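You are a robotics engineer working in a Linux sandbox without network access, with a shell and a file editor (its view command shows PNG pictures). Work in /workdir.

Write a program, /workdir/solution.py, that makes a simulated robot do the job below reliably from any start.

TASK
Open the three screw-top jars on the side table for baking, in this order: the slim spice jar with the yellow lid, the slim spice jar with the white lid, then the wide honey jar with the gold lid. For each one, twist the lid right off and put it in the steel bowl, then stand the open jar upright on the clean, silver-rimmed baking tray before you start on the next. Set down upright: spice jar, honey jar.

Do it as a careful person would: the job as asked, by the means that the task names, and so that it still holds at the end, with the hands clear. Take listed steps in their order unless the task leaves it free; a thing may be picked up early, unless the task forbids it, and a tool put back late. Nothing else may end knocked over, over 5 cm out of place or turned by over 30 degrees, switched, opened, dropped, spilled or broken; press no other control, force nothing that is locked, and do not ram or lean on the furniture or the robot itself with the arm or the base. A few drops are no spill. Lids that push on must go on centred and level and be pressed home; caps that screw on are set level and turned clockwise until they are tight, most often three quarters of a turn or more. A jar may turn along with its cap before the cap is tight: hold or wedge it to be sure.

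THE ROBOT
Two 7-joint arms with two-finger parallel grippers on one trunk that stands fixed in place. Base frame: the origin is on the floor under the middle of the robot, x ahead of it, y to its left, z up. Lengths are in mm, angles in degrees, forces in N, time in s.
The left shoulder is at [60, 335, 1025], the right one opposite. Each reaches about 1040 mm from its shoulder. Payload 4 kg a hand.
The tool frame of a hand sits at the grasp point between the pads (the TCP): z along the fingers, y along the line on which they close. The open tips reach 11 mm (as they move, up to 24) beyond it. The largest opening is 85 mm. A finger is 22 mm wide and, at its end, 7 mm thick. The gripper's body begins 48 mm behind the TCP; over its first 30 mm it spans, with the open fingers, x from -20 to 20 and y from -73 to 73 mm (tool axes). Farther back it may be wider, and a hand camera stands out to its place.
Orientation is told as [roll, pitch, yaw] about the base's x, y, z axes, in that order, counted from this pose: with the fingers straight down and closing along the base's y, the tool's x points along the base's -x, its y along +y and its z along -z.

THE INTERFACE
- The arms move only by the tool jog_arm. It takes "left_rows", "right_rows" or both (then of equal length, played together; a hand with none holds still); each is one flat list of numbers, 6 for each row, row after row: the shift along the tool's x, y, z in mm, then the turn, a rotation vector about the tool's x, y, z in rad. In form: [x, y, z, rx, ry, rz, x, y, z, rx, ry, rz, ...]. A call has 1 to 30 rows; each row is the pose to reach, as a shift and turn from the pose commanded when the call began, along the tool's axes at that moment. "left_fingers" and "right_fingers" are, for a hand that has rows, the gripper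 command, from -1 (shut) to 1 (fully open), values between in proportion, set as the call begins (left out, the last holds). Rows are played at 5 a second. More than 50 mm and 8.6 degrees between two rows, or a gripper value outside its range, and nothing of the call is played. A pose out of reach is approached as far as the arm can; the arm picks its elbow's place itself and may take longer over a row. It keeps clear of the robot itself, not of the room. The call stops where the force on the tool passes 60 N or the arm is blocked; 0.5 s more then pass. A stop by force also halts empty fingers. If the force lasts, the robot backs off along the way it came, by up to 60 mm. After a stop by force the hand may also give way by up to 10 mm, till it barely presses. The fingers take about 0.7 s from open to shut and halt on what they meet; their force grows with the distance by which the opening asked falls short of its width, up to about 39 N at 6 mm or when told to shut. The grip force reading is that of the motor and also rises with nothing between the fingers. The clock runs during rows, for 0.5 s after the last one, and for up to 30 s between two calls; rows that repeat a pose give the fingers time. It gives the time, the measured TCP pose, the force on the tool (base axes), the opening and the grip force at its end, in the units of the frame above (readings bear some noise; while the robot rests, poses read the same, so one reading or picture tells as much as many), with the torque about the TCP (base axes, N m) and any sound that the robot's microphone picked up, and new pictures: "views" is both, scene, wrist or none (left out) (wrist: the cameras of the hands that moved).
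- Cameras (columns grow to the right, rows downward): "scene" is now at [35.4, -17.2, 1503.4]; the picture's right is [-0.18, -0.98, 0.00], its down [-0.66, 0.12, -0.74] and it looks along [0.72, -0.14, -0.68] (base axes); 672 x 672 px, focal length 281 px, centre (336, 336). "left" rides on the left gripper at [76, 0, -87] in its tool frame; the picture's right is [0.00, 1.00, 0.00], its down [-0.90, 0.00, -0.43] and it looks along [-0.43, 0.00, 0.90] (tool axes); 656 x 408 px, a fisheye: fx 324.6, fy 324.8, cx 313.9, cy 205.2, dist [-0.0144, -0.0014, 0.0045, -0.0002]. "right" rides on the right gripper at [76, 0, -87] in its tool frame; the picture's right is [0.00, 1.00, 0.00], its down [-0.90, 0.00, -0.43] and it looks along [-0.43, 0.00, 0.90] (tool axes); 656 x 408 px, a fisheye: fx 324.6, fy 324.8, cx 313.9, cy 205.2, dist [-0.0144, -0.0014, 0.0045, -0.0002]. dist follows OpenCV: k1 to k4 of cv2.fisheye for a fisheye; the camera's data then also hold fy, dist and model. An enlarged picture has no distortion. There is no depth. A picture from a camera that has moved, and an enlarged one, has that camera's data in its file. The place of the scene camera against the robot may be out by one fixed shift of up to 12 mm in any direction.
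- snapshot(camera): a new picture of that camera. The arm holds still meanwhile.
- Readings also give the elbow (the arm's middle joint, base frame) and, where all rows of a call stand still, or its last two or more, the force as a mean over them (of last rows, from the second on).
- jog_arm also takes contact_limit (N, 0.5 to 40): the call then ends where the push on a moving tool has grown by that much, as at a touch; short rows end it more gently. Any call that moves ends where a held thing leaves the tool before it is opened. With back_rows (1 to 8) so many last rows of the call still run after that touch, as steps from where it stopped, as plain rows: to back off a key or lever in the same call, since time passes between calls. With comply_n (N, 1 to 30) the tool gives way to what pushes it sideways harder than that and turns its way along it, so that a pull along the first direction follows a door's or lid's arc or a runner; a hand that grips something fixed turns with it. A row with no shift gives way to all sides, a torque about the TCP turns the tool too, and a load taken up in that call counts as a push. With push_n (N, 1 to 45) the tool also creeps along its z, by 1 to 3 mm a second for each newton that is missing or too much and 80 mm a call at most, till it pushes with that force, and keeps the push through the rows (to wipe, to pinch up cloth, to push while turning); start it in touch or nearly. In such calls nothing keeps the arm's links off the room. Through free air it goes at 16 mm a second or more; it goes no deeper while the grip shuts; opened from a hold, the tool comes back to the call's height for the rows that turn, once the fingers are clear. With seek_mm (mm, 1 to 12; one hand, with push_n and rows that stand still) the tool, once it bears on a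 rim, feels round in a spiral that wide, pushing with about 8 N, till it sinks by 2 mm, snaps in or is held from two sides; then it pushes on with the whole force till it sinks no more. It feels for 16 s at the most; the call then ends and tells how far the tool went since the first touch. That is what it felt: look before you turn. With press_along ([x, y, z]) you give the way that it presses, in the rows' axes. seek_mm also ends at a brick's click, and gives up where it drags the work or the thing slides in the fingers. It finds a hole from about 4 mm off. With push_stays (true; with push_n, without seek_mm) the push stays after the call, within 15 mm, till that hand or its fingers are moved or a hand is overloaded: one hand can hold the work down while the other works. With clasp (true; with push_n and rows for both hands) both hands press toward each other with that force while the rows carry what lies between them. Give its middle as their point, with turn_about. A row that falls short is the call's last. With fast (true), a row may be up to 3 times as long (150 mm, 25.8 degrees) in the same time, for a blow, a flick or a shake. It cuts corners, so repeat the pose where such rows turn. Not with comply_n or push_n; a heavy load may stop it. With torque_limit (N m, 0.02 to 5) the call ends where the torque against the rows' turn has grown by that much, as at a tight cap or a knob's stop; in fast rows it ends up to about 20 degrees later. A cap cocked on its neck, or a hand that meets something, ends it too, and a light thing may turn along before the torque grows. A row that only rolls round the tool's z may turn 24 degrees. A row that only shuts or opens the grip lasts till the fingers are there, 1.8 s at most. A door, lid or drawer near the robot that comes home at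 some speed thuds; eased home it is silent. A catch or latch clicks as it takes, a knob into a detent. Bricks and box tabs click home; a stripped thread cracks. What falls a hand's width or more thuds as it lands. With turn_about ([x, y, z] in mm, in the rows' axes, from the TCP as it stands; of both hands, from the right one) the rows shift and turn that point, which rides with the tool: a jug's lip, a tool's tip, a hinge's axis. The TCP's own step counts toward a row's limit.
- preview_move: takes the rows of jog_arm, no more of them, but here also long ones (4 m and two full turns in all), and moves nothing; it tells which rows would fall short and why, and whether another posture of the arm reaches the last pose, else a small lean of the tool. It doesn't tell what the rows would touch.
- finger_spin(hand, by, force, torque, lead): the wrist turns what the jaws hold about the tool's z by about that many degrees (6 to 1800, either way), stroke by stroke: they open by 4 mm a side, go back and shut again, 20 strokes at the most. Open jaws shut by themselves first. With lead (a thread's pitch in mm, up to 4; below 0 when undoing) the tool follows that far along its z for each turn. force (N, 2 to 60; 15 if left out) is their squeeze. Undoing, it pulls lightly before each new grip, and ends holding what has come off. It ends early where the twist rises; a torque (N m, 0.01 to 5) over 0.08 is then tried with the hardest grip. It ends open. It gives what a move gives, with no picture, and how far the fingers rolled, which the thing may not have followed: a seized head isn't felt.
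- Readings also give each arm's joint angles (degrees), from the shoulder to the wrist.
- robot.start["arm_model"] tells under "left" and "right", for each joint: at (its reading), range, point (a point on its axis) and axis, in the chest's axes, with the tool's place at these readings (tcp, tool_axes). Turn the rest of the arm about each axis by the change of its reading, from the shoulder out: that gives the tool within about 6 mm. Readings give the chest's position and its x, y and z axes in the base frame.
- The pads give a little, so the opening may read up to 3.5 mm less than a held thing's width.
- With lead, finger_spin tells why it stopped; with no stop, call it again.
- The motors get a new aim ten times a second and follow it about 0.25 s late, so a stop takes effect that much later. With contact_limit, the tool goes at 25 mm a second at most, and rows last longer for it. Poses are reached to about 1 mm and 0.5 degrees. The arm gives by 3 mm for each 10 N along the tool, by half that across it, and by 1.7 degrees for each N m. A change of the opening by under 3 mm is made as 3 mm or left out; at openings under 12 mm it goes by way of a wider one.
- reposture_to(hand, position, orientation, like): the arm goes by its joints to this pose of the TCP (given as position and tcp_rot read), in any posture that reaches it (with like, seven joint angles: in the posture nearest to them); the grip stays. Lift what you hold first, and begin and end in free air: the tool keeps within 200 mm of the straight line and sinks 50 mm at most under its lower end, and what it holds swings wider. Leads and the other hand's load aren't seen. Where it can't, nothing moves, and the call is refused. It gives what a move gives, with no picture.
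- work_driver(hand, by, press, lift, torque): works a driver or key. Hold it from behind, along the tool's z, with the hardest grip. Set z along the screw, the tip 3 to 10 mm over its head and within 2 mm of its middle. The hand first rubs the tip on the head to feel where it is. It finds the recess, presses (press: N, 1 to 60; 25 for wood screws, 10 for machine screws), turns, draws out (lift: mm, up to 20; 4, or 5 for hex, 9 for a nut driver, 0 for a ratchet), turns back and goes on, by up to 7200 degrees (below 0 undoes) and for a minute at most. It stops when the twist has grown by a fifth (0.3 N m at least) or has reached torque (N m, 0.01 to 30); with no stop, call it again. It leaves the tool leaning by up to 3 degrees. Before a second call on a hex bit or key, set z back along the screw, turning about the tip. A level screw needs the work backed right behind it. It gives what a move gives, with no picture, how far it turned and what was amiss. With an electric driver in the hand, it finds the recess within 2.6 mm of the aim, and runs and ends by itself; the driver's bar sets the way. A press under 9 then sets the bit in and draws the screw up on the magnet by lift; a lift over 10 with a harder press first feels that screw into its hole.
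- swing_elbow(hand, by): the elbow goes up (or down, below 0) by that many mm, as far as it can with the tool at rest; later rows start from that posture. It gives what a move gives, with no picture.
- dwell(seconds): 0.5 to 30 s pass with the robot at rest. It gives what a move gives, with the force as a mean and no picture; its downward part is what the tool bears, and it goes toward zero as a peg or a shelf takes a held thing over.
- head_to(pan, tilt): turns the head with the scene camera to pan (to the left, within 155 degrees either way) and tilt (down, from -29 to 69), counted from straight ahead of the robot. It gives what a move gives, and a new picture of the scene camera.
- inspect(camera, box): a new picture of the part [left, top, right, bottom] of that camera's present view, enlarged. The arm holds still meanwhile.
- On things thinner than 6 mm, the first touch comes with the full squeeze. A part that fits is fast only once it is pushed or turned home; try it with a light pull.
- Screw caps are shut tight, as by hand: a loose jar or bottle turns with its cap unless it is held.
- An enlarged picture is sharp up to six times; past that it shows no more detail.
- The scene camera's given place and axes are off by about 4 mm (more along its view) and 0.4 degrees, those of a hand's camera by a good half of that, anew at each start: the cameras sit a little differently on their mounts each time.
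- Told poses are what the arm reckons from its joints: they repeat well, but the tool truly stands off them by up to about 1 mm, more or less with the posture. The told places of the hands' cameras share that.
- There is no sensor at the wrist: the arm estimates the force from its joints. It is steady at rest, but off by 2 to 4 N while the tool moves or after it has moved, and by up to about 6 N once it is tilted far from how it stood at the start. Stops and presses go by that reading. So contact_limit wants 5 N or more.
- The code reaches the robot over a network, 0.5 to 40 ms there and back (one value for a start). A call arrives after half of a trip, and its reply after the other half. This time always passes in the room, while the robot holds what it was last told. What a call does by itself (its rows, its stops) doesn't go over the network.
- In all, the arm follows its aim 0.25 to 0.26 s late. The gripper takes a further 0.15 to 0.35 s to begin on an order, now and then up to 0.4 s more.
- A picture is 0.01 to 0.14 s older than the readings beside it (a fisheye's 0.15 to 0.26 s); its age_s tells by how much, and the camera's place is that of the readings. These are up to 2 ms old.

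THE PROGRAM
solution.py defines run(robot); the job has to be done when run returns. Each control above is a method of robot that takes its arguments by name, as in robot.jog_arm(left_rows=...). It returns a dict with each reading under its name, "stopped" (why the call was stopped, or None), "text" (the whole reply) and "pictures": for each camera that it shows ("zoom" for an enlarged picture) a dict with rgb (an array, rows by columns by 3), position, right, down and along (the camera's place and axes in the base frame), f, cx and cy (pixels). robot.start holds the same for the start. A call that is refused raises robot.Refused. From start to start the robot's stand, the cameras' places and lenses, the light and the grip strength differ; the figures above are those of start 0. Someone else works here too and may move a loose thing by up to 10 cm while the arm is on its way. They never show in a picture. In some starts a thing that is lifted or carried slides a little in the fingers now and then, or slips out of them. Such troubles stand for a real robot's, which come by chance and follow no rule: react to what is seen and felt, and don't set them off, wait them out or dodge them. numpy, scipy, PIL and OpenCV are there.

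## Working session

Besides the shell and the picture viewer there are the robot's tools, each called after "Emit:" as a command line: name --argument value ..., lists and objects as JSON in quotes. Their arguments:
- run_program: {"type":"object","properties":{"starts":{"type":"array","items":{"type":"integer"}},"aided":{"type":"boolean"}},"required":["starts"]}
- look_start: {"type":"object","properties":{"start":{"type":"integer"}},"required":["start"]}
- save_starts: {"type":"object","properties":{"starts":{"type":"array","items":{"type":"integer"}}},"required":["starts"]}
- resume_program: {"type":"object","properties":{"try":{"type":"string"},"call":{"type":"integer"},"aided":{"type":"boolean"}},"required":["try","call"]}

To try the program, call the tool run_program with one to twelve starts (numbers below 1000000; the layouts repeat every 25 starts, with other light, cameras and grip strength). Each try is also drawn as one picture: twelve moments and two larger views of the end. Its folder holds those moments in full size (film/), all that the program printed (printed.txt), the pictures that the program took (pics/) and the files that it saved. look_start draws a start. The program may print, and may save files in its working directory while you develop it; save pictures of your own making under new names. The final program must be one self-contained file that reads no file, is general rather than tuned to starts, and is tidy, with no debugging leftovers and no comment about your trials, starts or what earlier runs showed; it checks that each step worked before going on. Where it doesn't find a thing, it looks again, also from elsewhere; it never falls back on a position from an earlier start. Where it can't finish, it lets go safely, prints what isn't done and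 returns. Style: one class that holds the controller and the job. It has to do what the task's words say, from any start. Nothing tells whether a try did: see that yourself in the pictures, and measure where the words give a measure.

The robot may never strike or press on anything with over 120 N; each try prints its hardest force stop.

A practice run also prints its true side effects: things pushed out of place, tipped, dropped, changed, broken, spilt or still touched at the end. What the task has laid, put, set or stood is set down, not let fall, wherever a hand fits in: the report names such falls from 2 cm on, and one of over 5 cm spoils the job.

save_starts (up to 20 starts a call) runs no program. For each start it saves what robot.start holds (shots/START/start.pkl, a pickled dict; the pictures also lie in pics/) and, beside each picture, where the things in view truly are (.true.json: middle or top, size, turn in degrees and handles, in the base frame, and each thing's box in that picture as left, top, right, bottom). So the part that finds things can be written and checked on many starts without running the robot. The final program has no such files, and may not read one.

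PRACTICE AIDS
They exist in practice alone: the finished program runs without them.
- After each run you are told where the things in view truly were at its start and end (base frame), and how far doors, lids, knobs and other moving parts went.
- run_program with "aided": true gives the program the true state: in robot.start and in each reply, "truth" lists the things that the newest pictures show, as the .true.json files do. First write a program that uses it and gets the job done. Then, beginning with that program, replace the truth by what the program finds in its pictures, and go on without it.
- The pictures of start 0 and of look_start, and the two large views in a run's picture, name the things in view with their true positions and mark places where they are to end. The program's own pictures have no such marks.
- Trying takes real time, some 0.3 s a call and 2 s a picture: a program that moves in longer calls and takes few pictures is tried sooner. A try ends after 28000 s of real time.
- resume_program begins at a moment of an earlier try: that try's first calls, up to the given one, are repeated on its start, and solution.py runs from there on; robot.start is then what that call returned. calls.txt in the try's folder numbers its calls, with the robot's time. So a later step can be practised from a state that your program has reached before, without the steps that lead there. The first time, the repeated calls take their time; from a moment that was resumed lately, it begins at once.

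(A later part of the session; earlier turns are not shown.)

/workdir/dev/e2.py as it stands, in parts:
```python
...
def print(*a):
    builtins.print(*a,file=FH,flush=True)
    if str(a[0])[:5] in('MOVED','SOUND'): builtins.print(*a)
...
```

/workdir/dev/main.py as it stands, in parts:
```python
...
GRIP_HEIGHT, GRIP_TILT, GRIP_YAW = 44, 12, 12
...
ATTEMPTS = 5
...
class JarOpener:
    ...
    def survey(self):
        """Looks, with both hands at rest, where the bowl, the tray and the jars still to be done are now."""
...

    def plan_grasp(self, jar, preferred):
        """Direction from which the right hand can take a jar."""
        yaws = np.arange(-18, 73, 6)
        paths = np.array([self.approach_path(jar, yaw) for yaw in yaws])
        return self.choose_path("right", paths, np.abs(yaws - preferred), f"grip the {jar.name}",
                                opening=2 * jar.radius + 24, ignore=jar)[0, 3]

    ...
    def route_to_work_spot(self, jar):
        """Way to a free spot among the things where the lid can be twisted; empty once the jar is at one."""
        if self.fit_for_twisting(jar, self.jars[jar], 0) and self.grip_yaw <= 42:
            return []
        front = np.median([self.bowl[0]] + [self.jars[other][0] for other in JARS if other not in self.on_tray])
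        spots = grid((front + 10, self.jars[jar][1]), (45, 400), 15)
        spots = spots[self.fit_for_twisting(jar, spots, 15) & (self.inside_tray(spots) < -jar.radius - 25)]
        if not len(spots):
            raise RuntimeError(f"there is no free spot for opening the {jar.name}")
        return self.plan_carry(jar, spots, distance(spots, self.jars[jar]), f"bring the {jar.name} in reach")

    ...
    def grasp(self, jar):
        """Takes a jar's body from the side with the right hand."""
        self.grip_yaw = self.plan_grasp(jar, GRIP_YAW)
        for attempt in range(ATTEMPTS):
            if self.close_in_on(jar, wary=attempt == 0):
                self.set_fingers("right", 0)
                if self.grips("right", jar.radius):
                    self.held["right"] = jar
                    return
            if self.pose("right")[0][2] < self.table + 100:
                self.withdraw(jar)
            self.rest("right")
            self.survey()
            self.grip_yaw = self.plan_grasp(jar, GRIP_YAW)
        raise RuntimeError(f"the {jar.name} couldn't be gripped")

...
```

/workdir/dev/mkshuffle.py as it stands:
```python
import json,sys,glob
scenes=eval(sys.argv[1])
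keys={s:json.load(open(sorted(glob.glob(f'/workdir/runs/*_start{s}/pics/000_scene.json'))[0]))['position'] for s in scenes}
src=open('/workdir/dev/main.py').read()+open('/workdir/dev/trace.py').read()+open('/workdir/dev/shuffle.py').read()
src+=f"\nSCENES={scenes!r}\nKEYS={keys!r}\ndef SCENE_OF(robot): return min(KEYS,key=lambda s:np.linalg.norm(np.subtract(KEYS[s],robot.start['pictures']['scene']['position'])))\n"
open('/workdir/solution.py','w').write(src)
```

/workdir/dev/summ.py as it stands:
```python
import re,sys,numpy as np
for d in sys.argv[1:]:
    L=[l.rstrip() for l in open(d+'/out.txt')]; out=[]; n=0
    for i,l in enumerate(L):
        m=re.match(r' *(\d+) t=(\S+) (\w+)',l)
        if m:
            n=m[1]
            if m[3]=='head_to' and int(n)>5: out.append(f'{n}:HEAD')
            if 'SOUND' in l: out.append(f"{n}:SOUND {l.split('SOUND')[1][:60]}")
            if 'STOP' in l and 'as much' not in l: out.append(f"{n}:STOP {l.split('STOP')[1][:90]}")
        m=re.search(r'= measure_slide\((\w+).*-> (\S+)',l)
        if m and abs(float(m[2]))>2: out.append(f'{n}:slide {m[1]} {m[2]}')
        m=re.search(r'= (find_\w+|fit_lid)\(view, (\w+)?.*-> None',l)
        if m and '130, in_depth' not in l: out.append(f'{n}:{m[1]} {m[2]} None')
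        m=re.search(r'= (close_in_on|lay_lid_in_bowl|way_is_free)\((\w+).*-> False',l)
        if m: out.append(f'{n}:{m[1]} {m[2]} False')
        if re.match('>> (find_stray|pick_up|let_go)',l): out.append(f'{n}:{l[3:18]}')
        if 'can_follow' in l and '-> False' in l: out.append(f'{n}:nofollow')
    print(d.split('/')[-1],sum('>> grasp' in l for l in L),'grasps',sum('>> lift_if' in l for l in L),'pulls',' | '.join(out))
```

Emit:
run_program --starts '[44,45,46,47,48,49,50,51]' --aided true

```text
start 44: the program ran to its end; ended at 410 s after 250 calls; force stops 0; side effects: none; picture: runs/021_start44/film.png
truly, at the start (base frame, mm): spice jar middle [620.0, 50.0, 740.0], turned 180.0 degrees; baking tray top [900.0, 0.0, 694.0], turned -90.0 degrees; spice jar middle [620.0, -80.0, 740.0], turned 180.0 degrees; honey jar middle [620.0, -210.0, 738.0], turned 180.0 degrees; lid middle [620.0, -210.0, 782.0], turned 180.0 degrees; lid middle [620.0, -80.0, 784.0], turned 180.0 degrees; lid middle [620.0, 50.0, 784.0], turned 180.0 degrees; steel bowl middle [620.0, 230.0, 720.0], turned 180.0 degrees
truly, at the end (base frame, mm): spice jar middle [830.0, 107.0, 744.0], turned 179.0 degrees; spice jar middle [833.0, 9.0, 744.0], turned 177.0 degrees; honey jar middle [836.0, -97.0, 742.0], turned -157.0 degrees; lid middle [615.0, 260.0, 709.0], turned -10.0 degrees; steel bowl middle [618.0, 232.0, 720.0], turned -178.0 degrees; lid middle [594.0, 215.0, 706.0], turned 53.0 degrees; lid middle [640.0, 216.0, 706.0], turned 55.0 degrees; floured tray middle [897.0, -564.0, 707.0], turned 180.0 degrees; cooling rack middle [820.0, 500.0, 699.0], turned -92.0 degrees
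truly, parts that move: right low cupboard door turns from 0 (shut) to 108 (open) degrees: 0 at the start, 0 to 0 on the way, 0 at the end
scene [(0, 70, 40)]
All jars stand open on the tray, their lids lie in the bowl.

start 45: the program ran to its end; ended at 162 s after 94 calls; force stops 0; side effects: none; picture: runs/021_start45/film.png
truly, at the start (base frame, mm): spice jar middle [620.0, 50.0, 740.0], turned 180.0 degrees; baking tray top [900.0, 0.0, 694.0], turned -90.0 degrees; spice jar middle [620.0, -80.0, 740.0], turned 180.0 degrees; honey jar middle [620.0, -210.0, 738.0], turned 180.0 degrees; lid middle [620.0, -210.0, 782.0], turned 180.0 degrees; lid middle [620.0, 50.0, 784.0], turned 180.0 degrees; lid middle [620.0, -80.0, 784.0], turned 180.0 degrees; steel bowl middle [620.0, 230.0, 720.0], turned 180.0 degrees
truly, at the end (base frame, mm): spice jar middle [840.0, 90.0, 744.0], turned 179.0 degrees; baking tray top [900.0, 0.0, 694.0], turned -90.0 degrees; spice jar middle [620.0, -80.0, 740.0], turned 180.0 degrees; honey jar middle [550.0, -159.0, 738.0], turned -172.0 degrees; lid middle [550.0, -159.0, 782.0], turned -172.0 degrees; lid middle [620.0, -80.0, 784.0], turned 180.0 degrees; steel bowl middle [620.0, 229.0, 720.0], turned -180.0 degrees; lid middle [597.0, 216.0, 706.0], turned 57.0 degrees; floured tray middle [897.0, -564.0, 707.0], turned -180.0 degrees; cooling rack middle [820.0, 500.0, 699.0], turned -92.0 degrees
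truly, parts that move: right low cupboard door turns from 0 (shut) to 108 (open) degrees: 0 at the start, 0 to 0 on the way, 0 at the end
scene [(2, -70, 60)]
Stopped: there is no free way to grip the spice jar with the white lid
Not done: open the spice jar with the white lid; put the lid of the spice jar with the white lid in the bowl; stand the spice jar with the white lid on the tray; open the honey jar; put the lid of the honey jar in the bowl; stand the honey jar on the tray

start 46: the program ran to its end; ended at 444 s after 279 calls; force stops 0; side effects: none; picture: runs/021_start46/film.png
truly, at the start (base frame, mm): spice jar middle [620.0, 50.0, 740.0], turned 180.0 degrees; baking tray top [900.0, 0.0, 694.0], turned -90.0 degrees; spice jar middle [620.0, -80.0, 740.0], turned 180.0 degrees; honey jar middle [620.0, -210.0, 738.0], turned 180.0 degrees; lid middle [620.0, 50.0, 784.0], turned 180.0 degrees; lid middle [620.0, -210.0, 782.0], turned 180.0 degrees; steel bowl middle [620.0, 230.0, 720.0], turned 180.0 degrees; lid middle [620.0, -80.0, 784.0], turned 180.0 degrees
truly, at the end (base frame, mm): spice jar middle [836.0, 75.0, 744.0], turned -172.0 degrees; baking tray top [900.0, 0.0, 694.0], turned -90.0 degrees; spice jar middle [839.0, -20.0, 744.0], turned -170.0 degrees; honey jar middle [841.0, -126.0, 742.0], turned -152.0 degrees; lid middle [621.0, 262.0, 718.0], turned -10.0 degrees; steel bowl middle [620.0, 230.0, 720.0], turned 180.0 degrees; lid middle [600.0, 219.0, 706.0], turned 85.0 degrees; lid middle [642.0, 218.0, 706.0], turned 68.0 degrees; floured tray middle [897.0, -564.0, 707.0], turned -180.0 degrees; cooling rack middle [820.0, 500.0, 699.0], turned -92.0 degrees
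truly, parts that move: right low cupboard door turns from 0 (shut) to 108 (open) degrees: 0 at the start, 0 to 0 on the way, 0 at the end
scene [(1, -80, 50)]
All jars stand open on the tray, their lids lie in the bowl.

start 47: the program ran to its end; ended at 390 s after 243 calls; force stops 0; side effects: none; picture: runs/021_start47/film.png
truly, at the start (base frame, mm): spice jar middle [620.0, 50.0, 740.0], turned 180.0 degrees; baking tray top [900.0, 0.0, 694.0], turned -90.0 degrees; spice jar middle [620.0, -80.0, 740.0], turned 180.0 degrees; honey jar middle [620.0, -210.0, 738.0], turned 180.0 degrees; lid middle [620.0, -210.0, 782.0], turned 180.0 degrees; lid middle [620.0, 50.0, 784.0], turned 180.0 degrees; lid middle [620.0, -80.0, 784.0], turned 180.0 degrees; steel bowl middle [620.0, 230.0, 720.0], turned 180.0 degrees
truly, at the end (base frame, mm): spice jar middle [839.0, 87.0, 744.0], turned 179.0 degrees; baking tray top [900.0, 0.0, 694.0], turned -90.0 degrees; spice jar middle [837.0, -23.0, 744.0], turned -175.0 degrees; honey jar middle [838.0, -129.0, 742.0], turned -156.0 degrees; lid middle [622.0, 258.0, 719.0], turned -11.0 degrees; steel bowl middle [621.0, 227.0, 720.0], turned 179.0 degrees; lid middle [598.0, 216.0, 706.0], turned 56.0 degrees; lid middle [643.0, 215.0, 706.0], turned 57.0 degrees; floured tray middle [897.0, -564.0, 707.0], turned 180.0 degrees; cooling rack middle [820.0, 500.0, 699.0], turned -92.0 degrees
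truly, parts that move: right low cupboard door turns from 0 (shut) to 108 (open) degrees: 0 at the start, 0 to 0 on the way, 0 at the end
scene [(1, -70, -50)]
All jars stand open on the tray, their lids lie in the bowl.

start 48: the program ran to its end; ended at 387 s after 243 calls; force stops 0; side effects: none; picture: runs/021_start48/film.png
truly, at the start (base frame, mm): spice jar middle [620.0, 50.0, 740.0], turned 180.0 degrees; baking tray top [900.0, 0.0, 694.0], turned -90.0 degrees; spice jar middle [620.0, -80.0, 740.0], turned 180.0 degrees; honey jar middle [620.0, -210.0, 738.0], turned 180.0 degrees; lid middle [620.0, -210.0, 782.0], turned 180.0 degrees; lid middle [620.0, -80.0, 784.0], turned 180.0 degrees; lid middle [620.0, 50.0, 784.0], turned 180.0 degrees; steel bowl middle [620.0, 230.0, 720.0], turned 180.0 degrees
truly, at the end (base frame, mm): spice jar middle [843.0, 95.0, 744.0], turned 179.0 degrees; spice jar middle [842.0, 1.0, 744.0], turned 180.0 degrees; honey jar middle [842.0, -115.0, 742.0], turned -94.0 degrees; lid middle [625.0, 257.0, 718.0], turned 41.0 degrees; steel bowl middle [622.0, 226.0, 720.0], turned 178.0 degrees; lid middle [606.0, 216.0, 706.0], turned 55.0 degrees; lid middle [647.0, 213.0, 706.0], turned 51.0 degrees; floured tray middle [897.0, -564.0, 707.0], turned 180.0 degrees; cooling rack middle [820.0, 500.0, 699.0], turned -92.0 degrees
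truly, parts that move: right low cupboard door turns from 0 (shut) to 108 (open) degrees: 0 at the start, 0 to 0 on the way, 0 at the end
scene [(2, -70, -30)]
All jars stand open on the tray, their lids lie in the bowl.

start 49: the program ran to its end; ended at 387 s after 243 calls; force stops 0; side effects: none; picture: runs/021_start49/film.png
truly, at the start (base frame, mm): spice jar middle [620.0, 50.0, 740.0], turned 180.0 degrees; baking tray top [900.0, 0.0, 694.0], turned -90.0 degrees; spice jar middle [620.0, -80.0, 740.0], turned 180.0 degrees; honey jar middle [620.0, -210.0, 738.0], turned 180.0 degrees; lid middle [620.0, -210.0, 782.0], turned 180.0 degrees; lid middle [620.0, 50.0, 784.0], turned 180.0 degrees; lid middle [620.0, -80.0, 784.0], turned 180.0 degrees; steel bowl middle [620.0, 230.0, 720.0], turned 180.0 degrees
truly, at the end (base frame, mm): spice jar middle [843.0, 116.0, 744.0], turned 180.0 degrees; spice jar middle [843.0, 6.0, 744.0], turned 180.0 degrees; honey jar middle [845.0, -100.0, 742.0], turned -161.0 degrees; lid middle [623.0, 260.0, 719.0], turned -13.0 degrees; steel bowl middle [621.0, 229.0, 720.0], turned 179.0 degrees; lid middle [601.0, 218.0, 706.0], turned 56.0 degrees; lid middle [645.0, 217.0, 706.0], turned 57.0 degrees; floured tray middle [897.0, -564.0, 707.0], turned -180.0 degrees; cooling rack middle [820.0, 500.0, 699.0], turned -92.0 degrees
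truly, parts that move: right low cupboard door turns from 0 (shut) to 108 (open) degrees: 0 at the start, 0 to 0 on the way, 0 at the end
scene [(0, -60, -50)]
All jars stand open on the tray, their lids lie in the bowl.

start 50: the program ran to its end; ended at 67 s after 40 calls; force stops 0; side effects: none; picture: runs/021_start50/film.png
truly, at the start (base frame, mm): spice jar middle [670.0, 50.0, 740.0], turned 180.0 degrees; baking tray top [950.0, 0.0, 694.0], turned -90.0 degrees; spice jar middle [670.0, -80.0, 740.0], turned 180.0 degrees; honey jar middle [670.0, -210.0, 738.0], turned 180.0 degrees; lid middle [670.0, 50.0, 784.0], turned 180.0 degrees; lid middle [670.0, -210.0, 782.0], turned 180.0 degrees; lid middle [670.0, -80.0, 784.0], turned 180.0 degrees; steel bowl middle [670.0, 230.0, 720.0], turned 180.0 degrees
truly, at the end (base frame, mm): spice jar middle [670.0, 50.0, 740.0], turned 180.0 degrees; baking tray top [950.0, 0.0, 694.0], turned -90.0 degrees; spice jar middle [626.0, -19.0, 740.0], turned 177.0 degrees; honey jar middle [670.0, -210.0, 738.0], turned 180.0 degrees; lid middle [670.0, -210.0, 782.0], turned 180.0 degrees; lid middle [626.0, -19.0, 784.0], turned 177.0 degrees; steel bowl middle [670.0, 230.0, 720.0], turned 180.0 degrees; lid middle [670.0, 50.0, 784.0], turned 180.0 degrees; floured tray middle [947.0, -564.0, 707.0], turned 180.0 degrees; cooling rack middle [870.0, 500.0, 699.0], turned -92.0 degrees
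scene [(1, -50, 60)]
Stopped: there is no free way to grip the spice jar with the yellow lid
Not done: open the spice jar with the yellow lid; put the lid of the spice jar with the yellow lid in the bowl; stand the spice jar with the yellow lid on the tray; open the spice jar with the white lid; put the lid of the spice jar with the white lid in the bowl; stand the spice jar with the white lid on the tray; open the honey jar; put the lid of the honey jar in the bowl; stand the honey jar on the tray

start 51: the program ran to its end; ended at 381 s after 236 calls; force stops 0; side effects: bowl was pushed out of place; picture: runs/021_start51/film.png
truly, at the start (base frame, mm): spice jar middle [620.0, 100.0, 740.0], turned 180.0 degrees; baking tray top [900.0, 50.0, 694.0], turned -90.0 degrees; spice jar middle [620.0, -30.0, 740.0], turned 180.0 degrees; honey jar middle [620.0, -160.0, 738.0], turned 180.0 degrees; lid middle [620.0, -160.0, 782.0], turned 180.0 degrees; lid middle [620.0, 100.0, 784.0], turned 180.0 degrees; lid middle [620.0, -30.0, 784.0], turned 180.0 degrees; steel bowl middle [620.0, 280.0, 720.0], turned 180.0 degrees
truly, at the end (base frame, mm): spice jar middle [833.0, 145.0, 744.0], turned 180.0 degrees; spice jar middle [835.0, 50.0, 744.0], turned 178.0 degrees; honey jar middle [836.0, -56.0, 742.0], turned -161.0 degrees; lid middle [549.0, 269.0, 709.0], turned -13.0 degrees; steel bowl middle [551.0, 239.0, 720.0], turned -163.0 degrees; lid middle [573.0, 226.0, 706.0], turned 58.0 degrees; lid middle [532.0, 223.0, 706.0], turned 54.0 degrees; floured tray middle [897.0, -514.0, 707.0], turned 180.0 degrees; cooling rack middle [820.0, 550.0, 699.0], turned -92.0 degrees
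truly, parts that move: right low cupboard door turns from 0 (shut) to 108 (open) degrees: 0 at the start, 0 to 0 on the way, 0 at the end
scene [('bowl', -70, -70)]
All jars stand open on the tray, their lids lie in the bowl.
```

```bash
cd /workdir; python3 - <<'EOF'
p='dev/main.py'; s=open(p).read()
def rep(a,b):
    global s
    assert s.count(a)==1,(s.count(a),a)
    s=s.replace(a,b)
rep("yaws = np.arange(-18, 73, 6)","yaws = np.arange(-42, 85, 6)")
rep("and self.grip_yaw <= 42:","and abs(self.grip_yaw - GRIP_YAW) <= 30:")
rep('''    def plan_grasp(self, jar, preferred):''','''    def plan_grasp(self, jar):''')
rep('''np.abs(yaws - preferred)''','''np.abs(yaws - GRIP_YAW)''')
rep('''        self.grip_yaw = self.plan_grasp(jar, GRIP_YAW)
        for attempt in range(ATTEMPTS):
''','''        for attempt in range(ATTEMPTS):
            self.grip_yaw = self.plan_grasp(jar)
''')
rep('''            self.survey()
            self.grip_yaw = self.plan_grasp(jar, GRIP_YAW)
''','''            self.survey()
''')
open(p,'w').write(s)
EOF
python3 dev/mkshuffle.py "{45:[(2,-70,60)],50:[(1,-50,60)],44:[(1,-60,60)],46:[(2,-40,60)]}"; grep -n "way_is_free\|close_in_on\|>> grasp\|choose_path" runs/021_start46/out.txt | cut -c1-200 | head -40
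```

```text
14:>> grasp(white)
16:     = choose_path(right, arr(16, 5, 4), [30 24 18 12  6  0  6 12 18 24 30 36 42 48 54 60], grip the spice jar with the white lid, opening=67.0, ignore=white) -> arr(5, 4) 0.0s
17:>> close_in_on(white, wary=True)
25:     = way_is_free(white, view, True) -> True 1.0s
32:     = way_is_free(white, view, False) -> True 0.8s
39:     = close_in_on(white, wary=True) -> True 3.4s
49:     = choose_path(right, arr(25, 3, 4), arr(25,), shuffle, opening=63.0, ignore=white, load=21.5) -> [[620.3 -81.8 752.7   6. ] [580.8 -59.5 752.7   9. ] [541.4 -37.2 752.7  12. ]] 0.0s
73:>> grasp(yellow)
75:     = choose_path(right, arr(16, 5, 4), [30 24 18 12  6  0  6 12 18 24 30 36 42 48 54 60], grip the spice jar with the yellow lid, opening=67.0, ignore=yellow) -> arr(5, 4) 0.0s
76:>> close_in_on(yellow, wary=True)
83:     = way_is_free(yellow, view, True) -> False 0.2s
84:     = close_in_on(yellow, wary=True) -> False 0.8s
96:     = choose_path(right, arr(16, 5, 4), [30 24 18 12  6  0  6 12 18 24 30 36 42 48 54 60], grip the spice jar with the yellow lid, opening=67.0, ignore=yellow) -> arr(5, 4) 0.0s
97:>> close_in_on(yellow, wary=False)
105:     = way_is_free(yellow, view, False) -> True 0.9s
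112:     = way_is_free(yellow, view, False) -> True 0.6s
119:     = close_in_on(yellow, wary=False) -> True 3.7s
203:>> grasp(yellow)
205:     = choose_path(right, arr(16, 5, 4), [30 24 18 12  6  0  6 12 18 24 30 36 42 48 54 60], grip the spice jar with the yellow lid, opening=67.0, ignore=yellow) -> arr(5, 4) 0.0s
206:>> close_in_on(yellow, wary=True)
213:     = way_is_free(yellow, view, True) -> False 0.1s
214:     = close_in_on(yellow, wary=True) -> False 0.7s
226:     = choose_path(right, arr(16, 5, 4), [30 24 18 12  6  0  6 12 18 24 30 36 42 48 54 60], grip the spice jar with the yellow lid, opening=67.0, ignore=yellow) -> arr(5, 4) 0.0s
227:>> close_in_on(yellow, wary=False)
235:     = way_is_free(yellow, view, False) -> True 0.9s
242:     = way_is_free(yellow, view, False) -> True 0.7s
249:     = close_in_on(yellow, wary=False) -> True 3.1s
262:     = choose_path(right, arr(3000, 3, 4), arr(3000,), put the spice jar with the yellow lid on the tray, opening=63.0, ignore=yellow, load=21.5) -> [[621.4  45.3 764.8 -18. ] [729.6  59.5 764.8 -
291:>> grasp(white)
293:     = choose_path(right, arr(16, 5, 4), [30 24 18 12  6  0  6 12 18 24 30 36 42 48 54 60], grip the spice jar with the white lid, opening=67.0, ignore=white) -> arr(5, 4) 0.0s
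294:>> close_in_on(white, wary=True)
301:     = way_is_free(white, view, True) -> True 0.8s
307:     = way_is_free(white, view, False) -> True 0.6s
314:     = close_in_on(white, wary=True) -> True 3.3s
383:     = choose_path(right, arr(3000, 3, 4), arr(3000,), put the spice jar with the white lid on the tray, opening=63.0, ignore=white, load=21.5) -> [[541.6 -39.2 765.4   6. ] [689.8 -30.2 765.4   9
412:>> grasp(honey)
414:     = choose_path(right, arr(16, 5, 4), [30 24 18 12  6  0  6 12 18 24 30 36 42 48 54 60], grip the honey jar, opening=94.0, ignore=honey) -> arr(5, 4) 0.0s
415:>> close_in_on(honey, wary=True)
421:     = way_is_free(honey, view, True) -> True 0.0s
426:     = way_is_free(honey, view, False) -> True 0.0s
```

Emit:
run_program --starts '[44,45,46,50]' --aided true

```text
start 44: the program ran to its end; ended at 434 s after 273 calls; force stops 0; side effects: none; picture: runs/022_start44/film.png
truly, at the start (base frame, mm): spice jar middle [620.0, 50.0, 740.0], turned 180.0 degrees; baking tray top [900.0, 0.0, 694.0], turned -90.0 degrees; spice jar middle [620.0, -80.0, 740.0], turned 180.0 degrees; honey jar middle [620.0, -210.0, 738.0], turned 180.0 degrees; lid middle [620.0, -210.0, 782.0], turned 180.0 degrees; lid middle [620.0, -80.0, 784.0], turned 180.0 degrees; lid middle [620.0, 50.0, 784.0], turned 180.0 degrees; steel bowl middle [620.0, 230.0, 720.0], turned 180.0 degrees
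truly, at the end (base frame, mm): spice jar middle [831.0, 87.0, 744.0], turned -161.0 degrees; spice jar middle [833.0, -8.0, 744.0], turned 176.0 degrees; honey jar middle [835.0, -112.0, 742.0], turned -157.0 degrees; lid middle [618.0, 258.0, 718.0], turned -13.0 degrees; steel bowl middle [619.0, 227.0, 720.0], turned -179.0 degrees; lid middle [597.0, 215.0, 706.0], turned 98.0 degrees; lid middle [638.0, 213.0, 706.0], turned 55.0 degrees; floured tray middle [897.0, -564.0, 707.0], turned 180.0 degrees; cooling rack middle [820.0, 500.0, 699.0], turned -92.0 degrees
truly, parts that move: right low cupboard door turns from 0 (shut) to 108 (open) degrees: 0 at the start, 0 to 0 on the way, 0 at the end
scene [(1, -60, 60)]
All jars stand open on the tray, their lids lie in the bowl.

start 45: the program ran to its end; ended at 401 s after 256 calls; force stops 0; side effects: none; picture: runs/022_start45/film.png
truly, at the start (base frame, mm): spice jar middle [620.0, 50.0, 740.0], turned 180.0 degrees; baking tray top [900.0, 0.0, 694.0], turned -90.0 degrees; spice jar middle [620.0, -80.0, 740.0], turned 180.0 degrees; honey jar middle [620.0, -210.0, 738.0], turned 180.0 degrees; lid middle [620.0, -210.0, 782.0], turned 180.0 degrees; lid middle [620.0, 50.0, 784.0], turned 180.0 degrees; lid middle [620.0, -80.0, 784.0], turned 180.0 degrees; steel bowl middle [620.0, 230.0, 720.0], turned 180.0 degrees
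truly, at the end (base frame, mm): spice jar middle [837.0, 89.0, 744.0], turned 179.0 degrees; spice jar middle [824.0, -6.0, 744.0], turned -111.0 degrees; honey jar middle [840.0, -127.0, 742.0], turned -148.0 degrees; lid middle [617.0, 258.0, 717.0], turned 12.0 degrees; steel bowl middle [619.0, 228.0, 720.0], turned -179.0 degrees; lid middle [598.0, 212.0, 706.0], turned 59.0 degrees; lid middle [639.0, 216.0, 706.0], turned 127.0 degrees; floured tray middle [897.0, -564.0, 707.0], turned -180.0 degrees; cooling rack middle [820.0, 500.0, 699.0], turned -92.0 degrees
truly, parts that move: right low cupboard door turns from 0 (shut) to 108 (open) degrees: 0 at the start, 0 to 0 on the way, 0 at the end
scene [(2, -70, 60)]
All jars stand open on the tray, their lids lie in the bowl.

start 46: the program ran to its end; ended at 399 s after 259 calls; force stops 0; side effects: none; picture: runs/022_start46/film.png
truly, at the start (base frame, mm): spice jar middle [620.0, 50.0, 740.0], turned 180.0 degrees; baking tray top [900.0, 0.0, 694.0], turned -90.0 degrees; spice jar middle [620.0, -80.0, 740.0], turned 180.0 degrees; honey jar middle [620.0, -210.0, 738.0], turned 180.0 degrees; lid middle [620.0, 50.0, 784.0], turned 180.0 degrees; lid middle [620.0, -210.0, 782.0], turned 180.0 degrees; steel bowl middle [620.0, 230.0, 720.0], turned 180.0 degrees; lid middle [620.0, -80.0, 784.0], turned 180.0 degrees
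truly, at the end (base frame, mm): spice jar middle [841.0, 91.0, 744.0], turned 176.0 degrees; baking tray top [900.0, 0.0, 694.0], turned -90.0 degrees; spice jar middle [839.0, -6.0, 744.0], turned -128.0 degrees; honey jar middle [840.0, -127.0, 742.0], turned -112.0 degrees; lid middle [619.0, 263.0, 720.0], turned 36.0 degrees; steel bowl middle [620.0, 230.0, 720.0], turned 180.0 degrees; lid middle [597.0, 220.0, 706.0], turned 57.0 degrees; lid middle [643.0, 220.0, 706.0], turned 105.0 degrees; floured tray middle [897.0, -564.0, 707.0], turned -180.0 degrees; cooling rack middle [820.0, 500.0, 699.0], turned -92.0 degrees
truly, parts that move: right low cupboard door turns from 0 (shut) to 108 (open) degrees: 0 at the start, 0 to 0 on the way, 0 at the end
scene [(2, -40, 60)]
All jars stand open on the tray, their lids lie in the bowl.

start 50: the program ran to its end; ended at 376 s after 243 calls; force stops 0; side effects: none; picture: runs/022_start50/film.png
truly, at the start (base frame, mm): spice jar middle [670.0, 50.0, 740.0], turned 180.0 degrees; baking tray top [950.0, 0.0, 694.0], turned -90.0 degrees; spice jar middle [670.0, -80.0, 740.0], turned 180.0 degrees; honey jar middle [670.0, -210.0, 738.0], turned 180.0 degrees; lid middle [670.0, 50.0, 784.0], turned 180.0 degrees; lid middle [670.0, -210.0, 782.0], turned 180.0 degrees; lid middle [670.0, -80.0, 784.0], turned 180.0 degrees; steel bowl middle [670.0, 230.0, 720.0], turned 180.0 degrees
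truly, at the end (base frame, mm): spice jar middle [897.0, 71.0, 744.0], turned -156.0 degrees; baking tray top [950.0, 0.0, 694.0], turned -90.0 degrees; spice jar middle [898.0, -24.0, 744.0], turned 178.0 degrees; honey jar middle [901.0, -115.0, 742.0], turned -168.0 degrees; lid middle [668.0, 262.0, 709.0], turned -15.0 degrees; steel bowl middle [670.0, 233.0, 720.0], turned -179.0 degrees; lid middle [644.0, 218.0, 706.0], turned 97.0 degrees; lid middle [696.0, 219.0, 706.0], turned 57.0 degrees; floured tray middle [947.0, -564.0, 707.0], turned 180.0 degrees; cooling rack middle [870.0, 500.0, 699.0], turned -92.0 degrees
truly, parts that move: right low cupboard door turns from 0 (shut) to 108 (open) degrees: 0 at the start, 0 to 0 on the way, 0 at the end
scene [(1, -50, 60)]
All jars stand open on the tray, their lids lie in the bowl.
```

```bash
cd /workdir; sed -n 165,203p runs/021_start46/out.txt | cut -c1-220; python3 dev/summ.py runs/022* | cut -c1-250
```

```text
 71 t=143.6 jog_arm left p=[598.8, 218.7, 722.7] r=[0.0, 0.2, 180.0] F=[-1.2, 0.2, -0.6] w=38.8 q=[0, 57, -20, 84, 25, 44, -30] R=[620.3, 47.5, 734.8] STOP stopped in row 10 (left hand): the force on the tool changed by 
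 72 t=144.7 jog_arm left p=[598.7, 218.7, 722.7] r=[0.1, 0.2, 180.0] F=[-1.1, 0.2, -0.8] w=48.0 q=[0, 57, -20, 84, 25, 44, -30] R=[620.3, 47.5, 734.8]
 73 t=146.2 jog_arm left p=[598.4, 218.4, 793.2] r=[0.1, 0.2, 180.0] F=[0.2, 0.5, -1.0] w=48.0 q=[-1, 50, -23, 83, 22, 51, -28] R=[620.3, 47.5, 734.8]
     = lay_lid_in_bowl(yellow) -> [598.2 219.  722.5] 1.7s
 74 t=147.5 jog_arm left p=[598.7, 218.9, 863.8] r=[0.1, 0.2, 180.0] F=[-0.2, 0.1, -0.3] w=48.0 q=[-2, 45, -24, 79, 19, 60, -26]
 75 t=148.4 jog_arm left p=[599.5, 230.3, 864.5] r=[0.1, 0.2, 180.0] F=[0.0, 0.2, 0.9] w=48.0 q=[-3, 44, -24, 79, 19, 60, -25]
 76 t=148.4 snapshot left
       truth spice jar [619.  48. 740.] 0; baking tray [900.   0. 694.] ; spice jar [542. -37. 740.] 0; honey jar [ 620. -210.  738.] 0; lid [542. -37. 784.] 0; steel bowl [620. 230. 720.] 0; lid [600. 218. 706.] 0; lid 
     = find_bowl(view, [619.7 231.  689.3], 130) -> [618.1 230.7 689.3] 0.7s
     = find_lid(view, yellow, [618.1 230.7 696.3], 55) -> [599.1 219.2 696.3] 0.1s
 77 t=151.2 jog_arm left p=[560.4, 400.1, 1000.7] r=[-0.1, -0.1, -179.9] F=[-0.1, -0.9, -1.0] w=48.0 q=[-24, 32, -27, 76, 14, 76, -4]
>> put_on_tray(yellow)
>> carry(yellow, 32, fn)
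 78 t=151.2 snapshot right
       truth spice jar [619.  48. 740.] 0; baking tray [900.   0. 694.] ; spice jar [542. -37. 740.] 0; honey jar [ 620. -210.  738.] 0; lid [542. -37. 784.] 0; lid [600. 218. 706.] 0; steel bowl [620. 230. 720.] 0; lid 
 79 t=152.8 jog_arm right p=[619.7, 47.6, 766.6] r=[-1.1, 77.9, 160.8] F=[0.8, -4.1, -0.2] w=41.2 q=[50, 80, -19, 77, -71, -88, 28]
 80 t=152.8 snapshot right
       truth spice jar [621.  48. 755.] 0; baking tray [900.   0. 694.] ; spice jar [542. -37. 740.] 0; honey jar [ 620. -210.  738.] 0; lid [542. -37. 784.] 0; lid [600. 218. 706.] 0; steel bowl [620. 230. 720.] 0; lid 
     = measure_slide(yellow, view, [619.1  49.  689.3], view, [618.5  49.1 721.2]) -> 9.0 0.0s
>> stand_down(yellow)
 81 t=154.0 dwell 
 82 t=155.9 jog_arm right p=[621.0, 47.4, 751.8] r=[-0.9, 78.0, 161.0] F=[0.3, -1.7, -1.4] w=41.2 q=[50, 82, -18, 76, -70, -87, 28] STOP stopped in row 7 (right hand): the force on the tool changed by as much as was aske
 83 t=157.0 jog_arm right p=[620.8, 47.4, 751.8] r=[-0.8, 78.0, 161.1] F=[-0.1, -2.4, -1.6] w=41.2 q=[50, 82, -18, 76, -71, -87, 28] STOP stopped in row 3 (right hand): the force on the tool changed by as much as was ask
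     = carry(yellow, 32, fn) -> False 0.3s
>> withdraw(yellow)
 84 t=158.3 jog_arm right p=[620.8, 47.4, 751.8] r=[-0.8, 78.0, 161.1] F=[0.2, -2.0, -2.4] w=67.6 q=[50, 82, -18, 76, -71, -87, 28]
 85 t=159.9 jog_arm right p=[563.5, 65.8, 772.0] r=[-0.8, 78.0, 161.1] F=[0.2, -3.8, -2.3] w=67.6 q=[55, 79, -20, 80, -75, -92, 26]
 86 t=161.2 jog_arm right p=[563.1, 65.8, 848.6] r=[-0.8, 77.9, 161.2] F=[0.9, -3.7, -0.6] w=67.6 q=[53, 70, -23, 84, -77, -93, 30]
 87 t=162.6 jog_arm right p=[650.4, 66.1, 889.9] r=[-0.8, 78.0, 161.0] F=[-0.1, -2.8, -1.0] w=67.6 q=[48, 68, -20, 76, -74, -85, 41]
 88 t=166.0 jog_arm right p=[681.6, -340.4, 900.7] r=[-0.4, 78.1, -150.0] F=[0.8, -4.7, -3.3] w=67.6 q=[-18, 54, 9, 116, 56, -78, -13]
>> survey()
 89 t=166.0 inspect scene
       truth spice jar [622.  48. 740.] 0; baking tray [900.   0. 694.] ; spice jar [542. -37. 740.] 0; honey jar [ 620. -210.  738.] 0; lid [ 620. -210.  782.] 0; steel bowl [620. 230. 720.] 0; lid [600. 218. 706.] 0; l
     = find_bowl(view, [618.1 230.7 689.3], 150) -> [622.1 223.3 689.3] 0.5s
     = find_tray(view, [899.  -10.5 689.3], 140) -> [898.5 -10.5   0. ] 0.4s
     = find_jar(view, yellow, False, [618.5  49.1 689.3], 150) -> [624.2  41.4 689.3] 0.3s
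     = find_jar(view, white, True, [542.7 -42.5 689.3], 150) -> [542.6 -43.6 689.3] 0.5s
     = find_jar(view, honey, True, [ 624.3 -220.8  689.3], 150) -> [ 622.2 -217.8  689.3] 0.7s
>> grasp(yellow)
022_start44 5 grasps 3 pulls 30:way_is_free yellow False | 30:close_in_on yellow False | 36:way_is_free yellow False | 36:close_in_on yellow False | 153:slide white 7.0
022_start45 5 grasps 3 pulls 63:find_bowl None None | 102:slide white 8.0 | 111:way_is_free white False | 111:close_in_on white False
022_start46 5 grasps 3 pulls 74:slide yellow 11.0
022_start50 4 grasps 3 pulls 30:way_is_free yellow False | 30:close_in_on yellow False
```

```bash
cd /workdir; python3 - <<'EOF'
import ast,re
s=open('dev/main.py').read(); t=ast.parse(s)
names=set()
for n in ast.walk(t):
    if isinstance(n,(ast.FunctionDef,ast.ClassDef)): names.add(n.name)
    if isinstance(n,ast.Name) and isinstance(n.ctx,ast.Store): names.add(n.id)
    if isinstance(n,ast.Attribute) and isinstance(n.ctx,ast.Store): names.add(n.attr)
    if isinstance(n,ast.arg): names.add(n.arg)
print([n for n in names if len(re.findall(r'\b'+n+r'\b',s))<2])
print(re.findall(r'truth|open\(|pickle|trial|start \d',s))
EOF
cp dev/main.py solution.py; wc solution.py
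```

```text
['__init__']
[]
  975  6009 50446 solution.py
```

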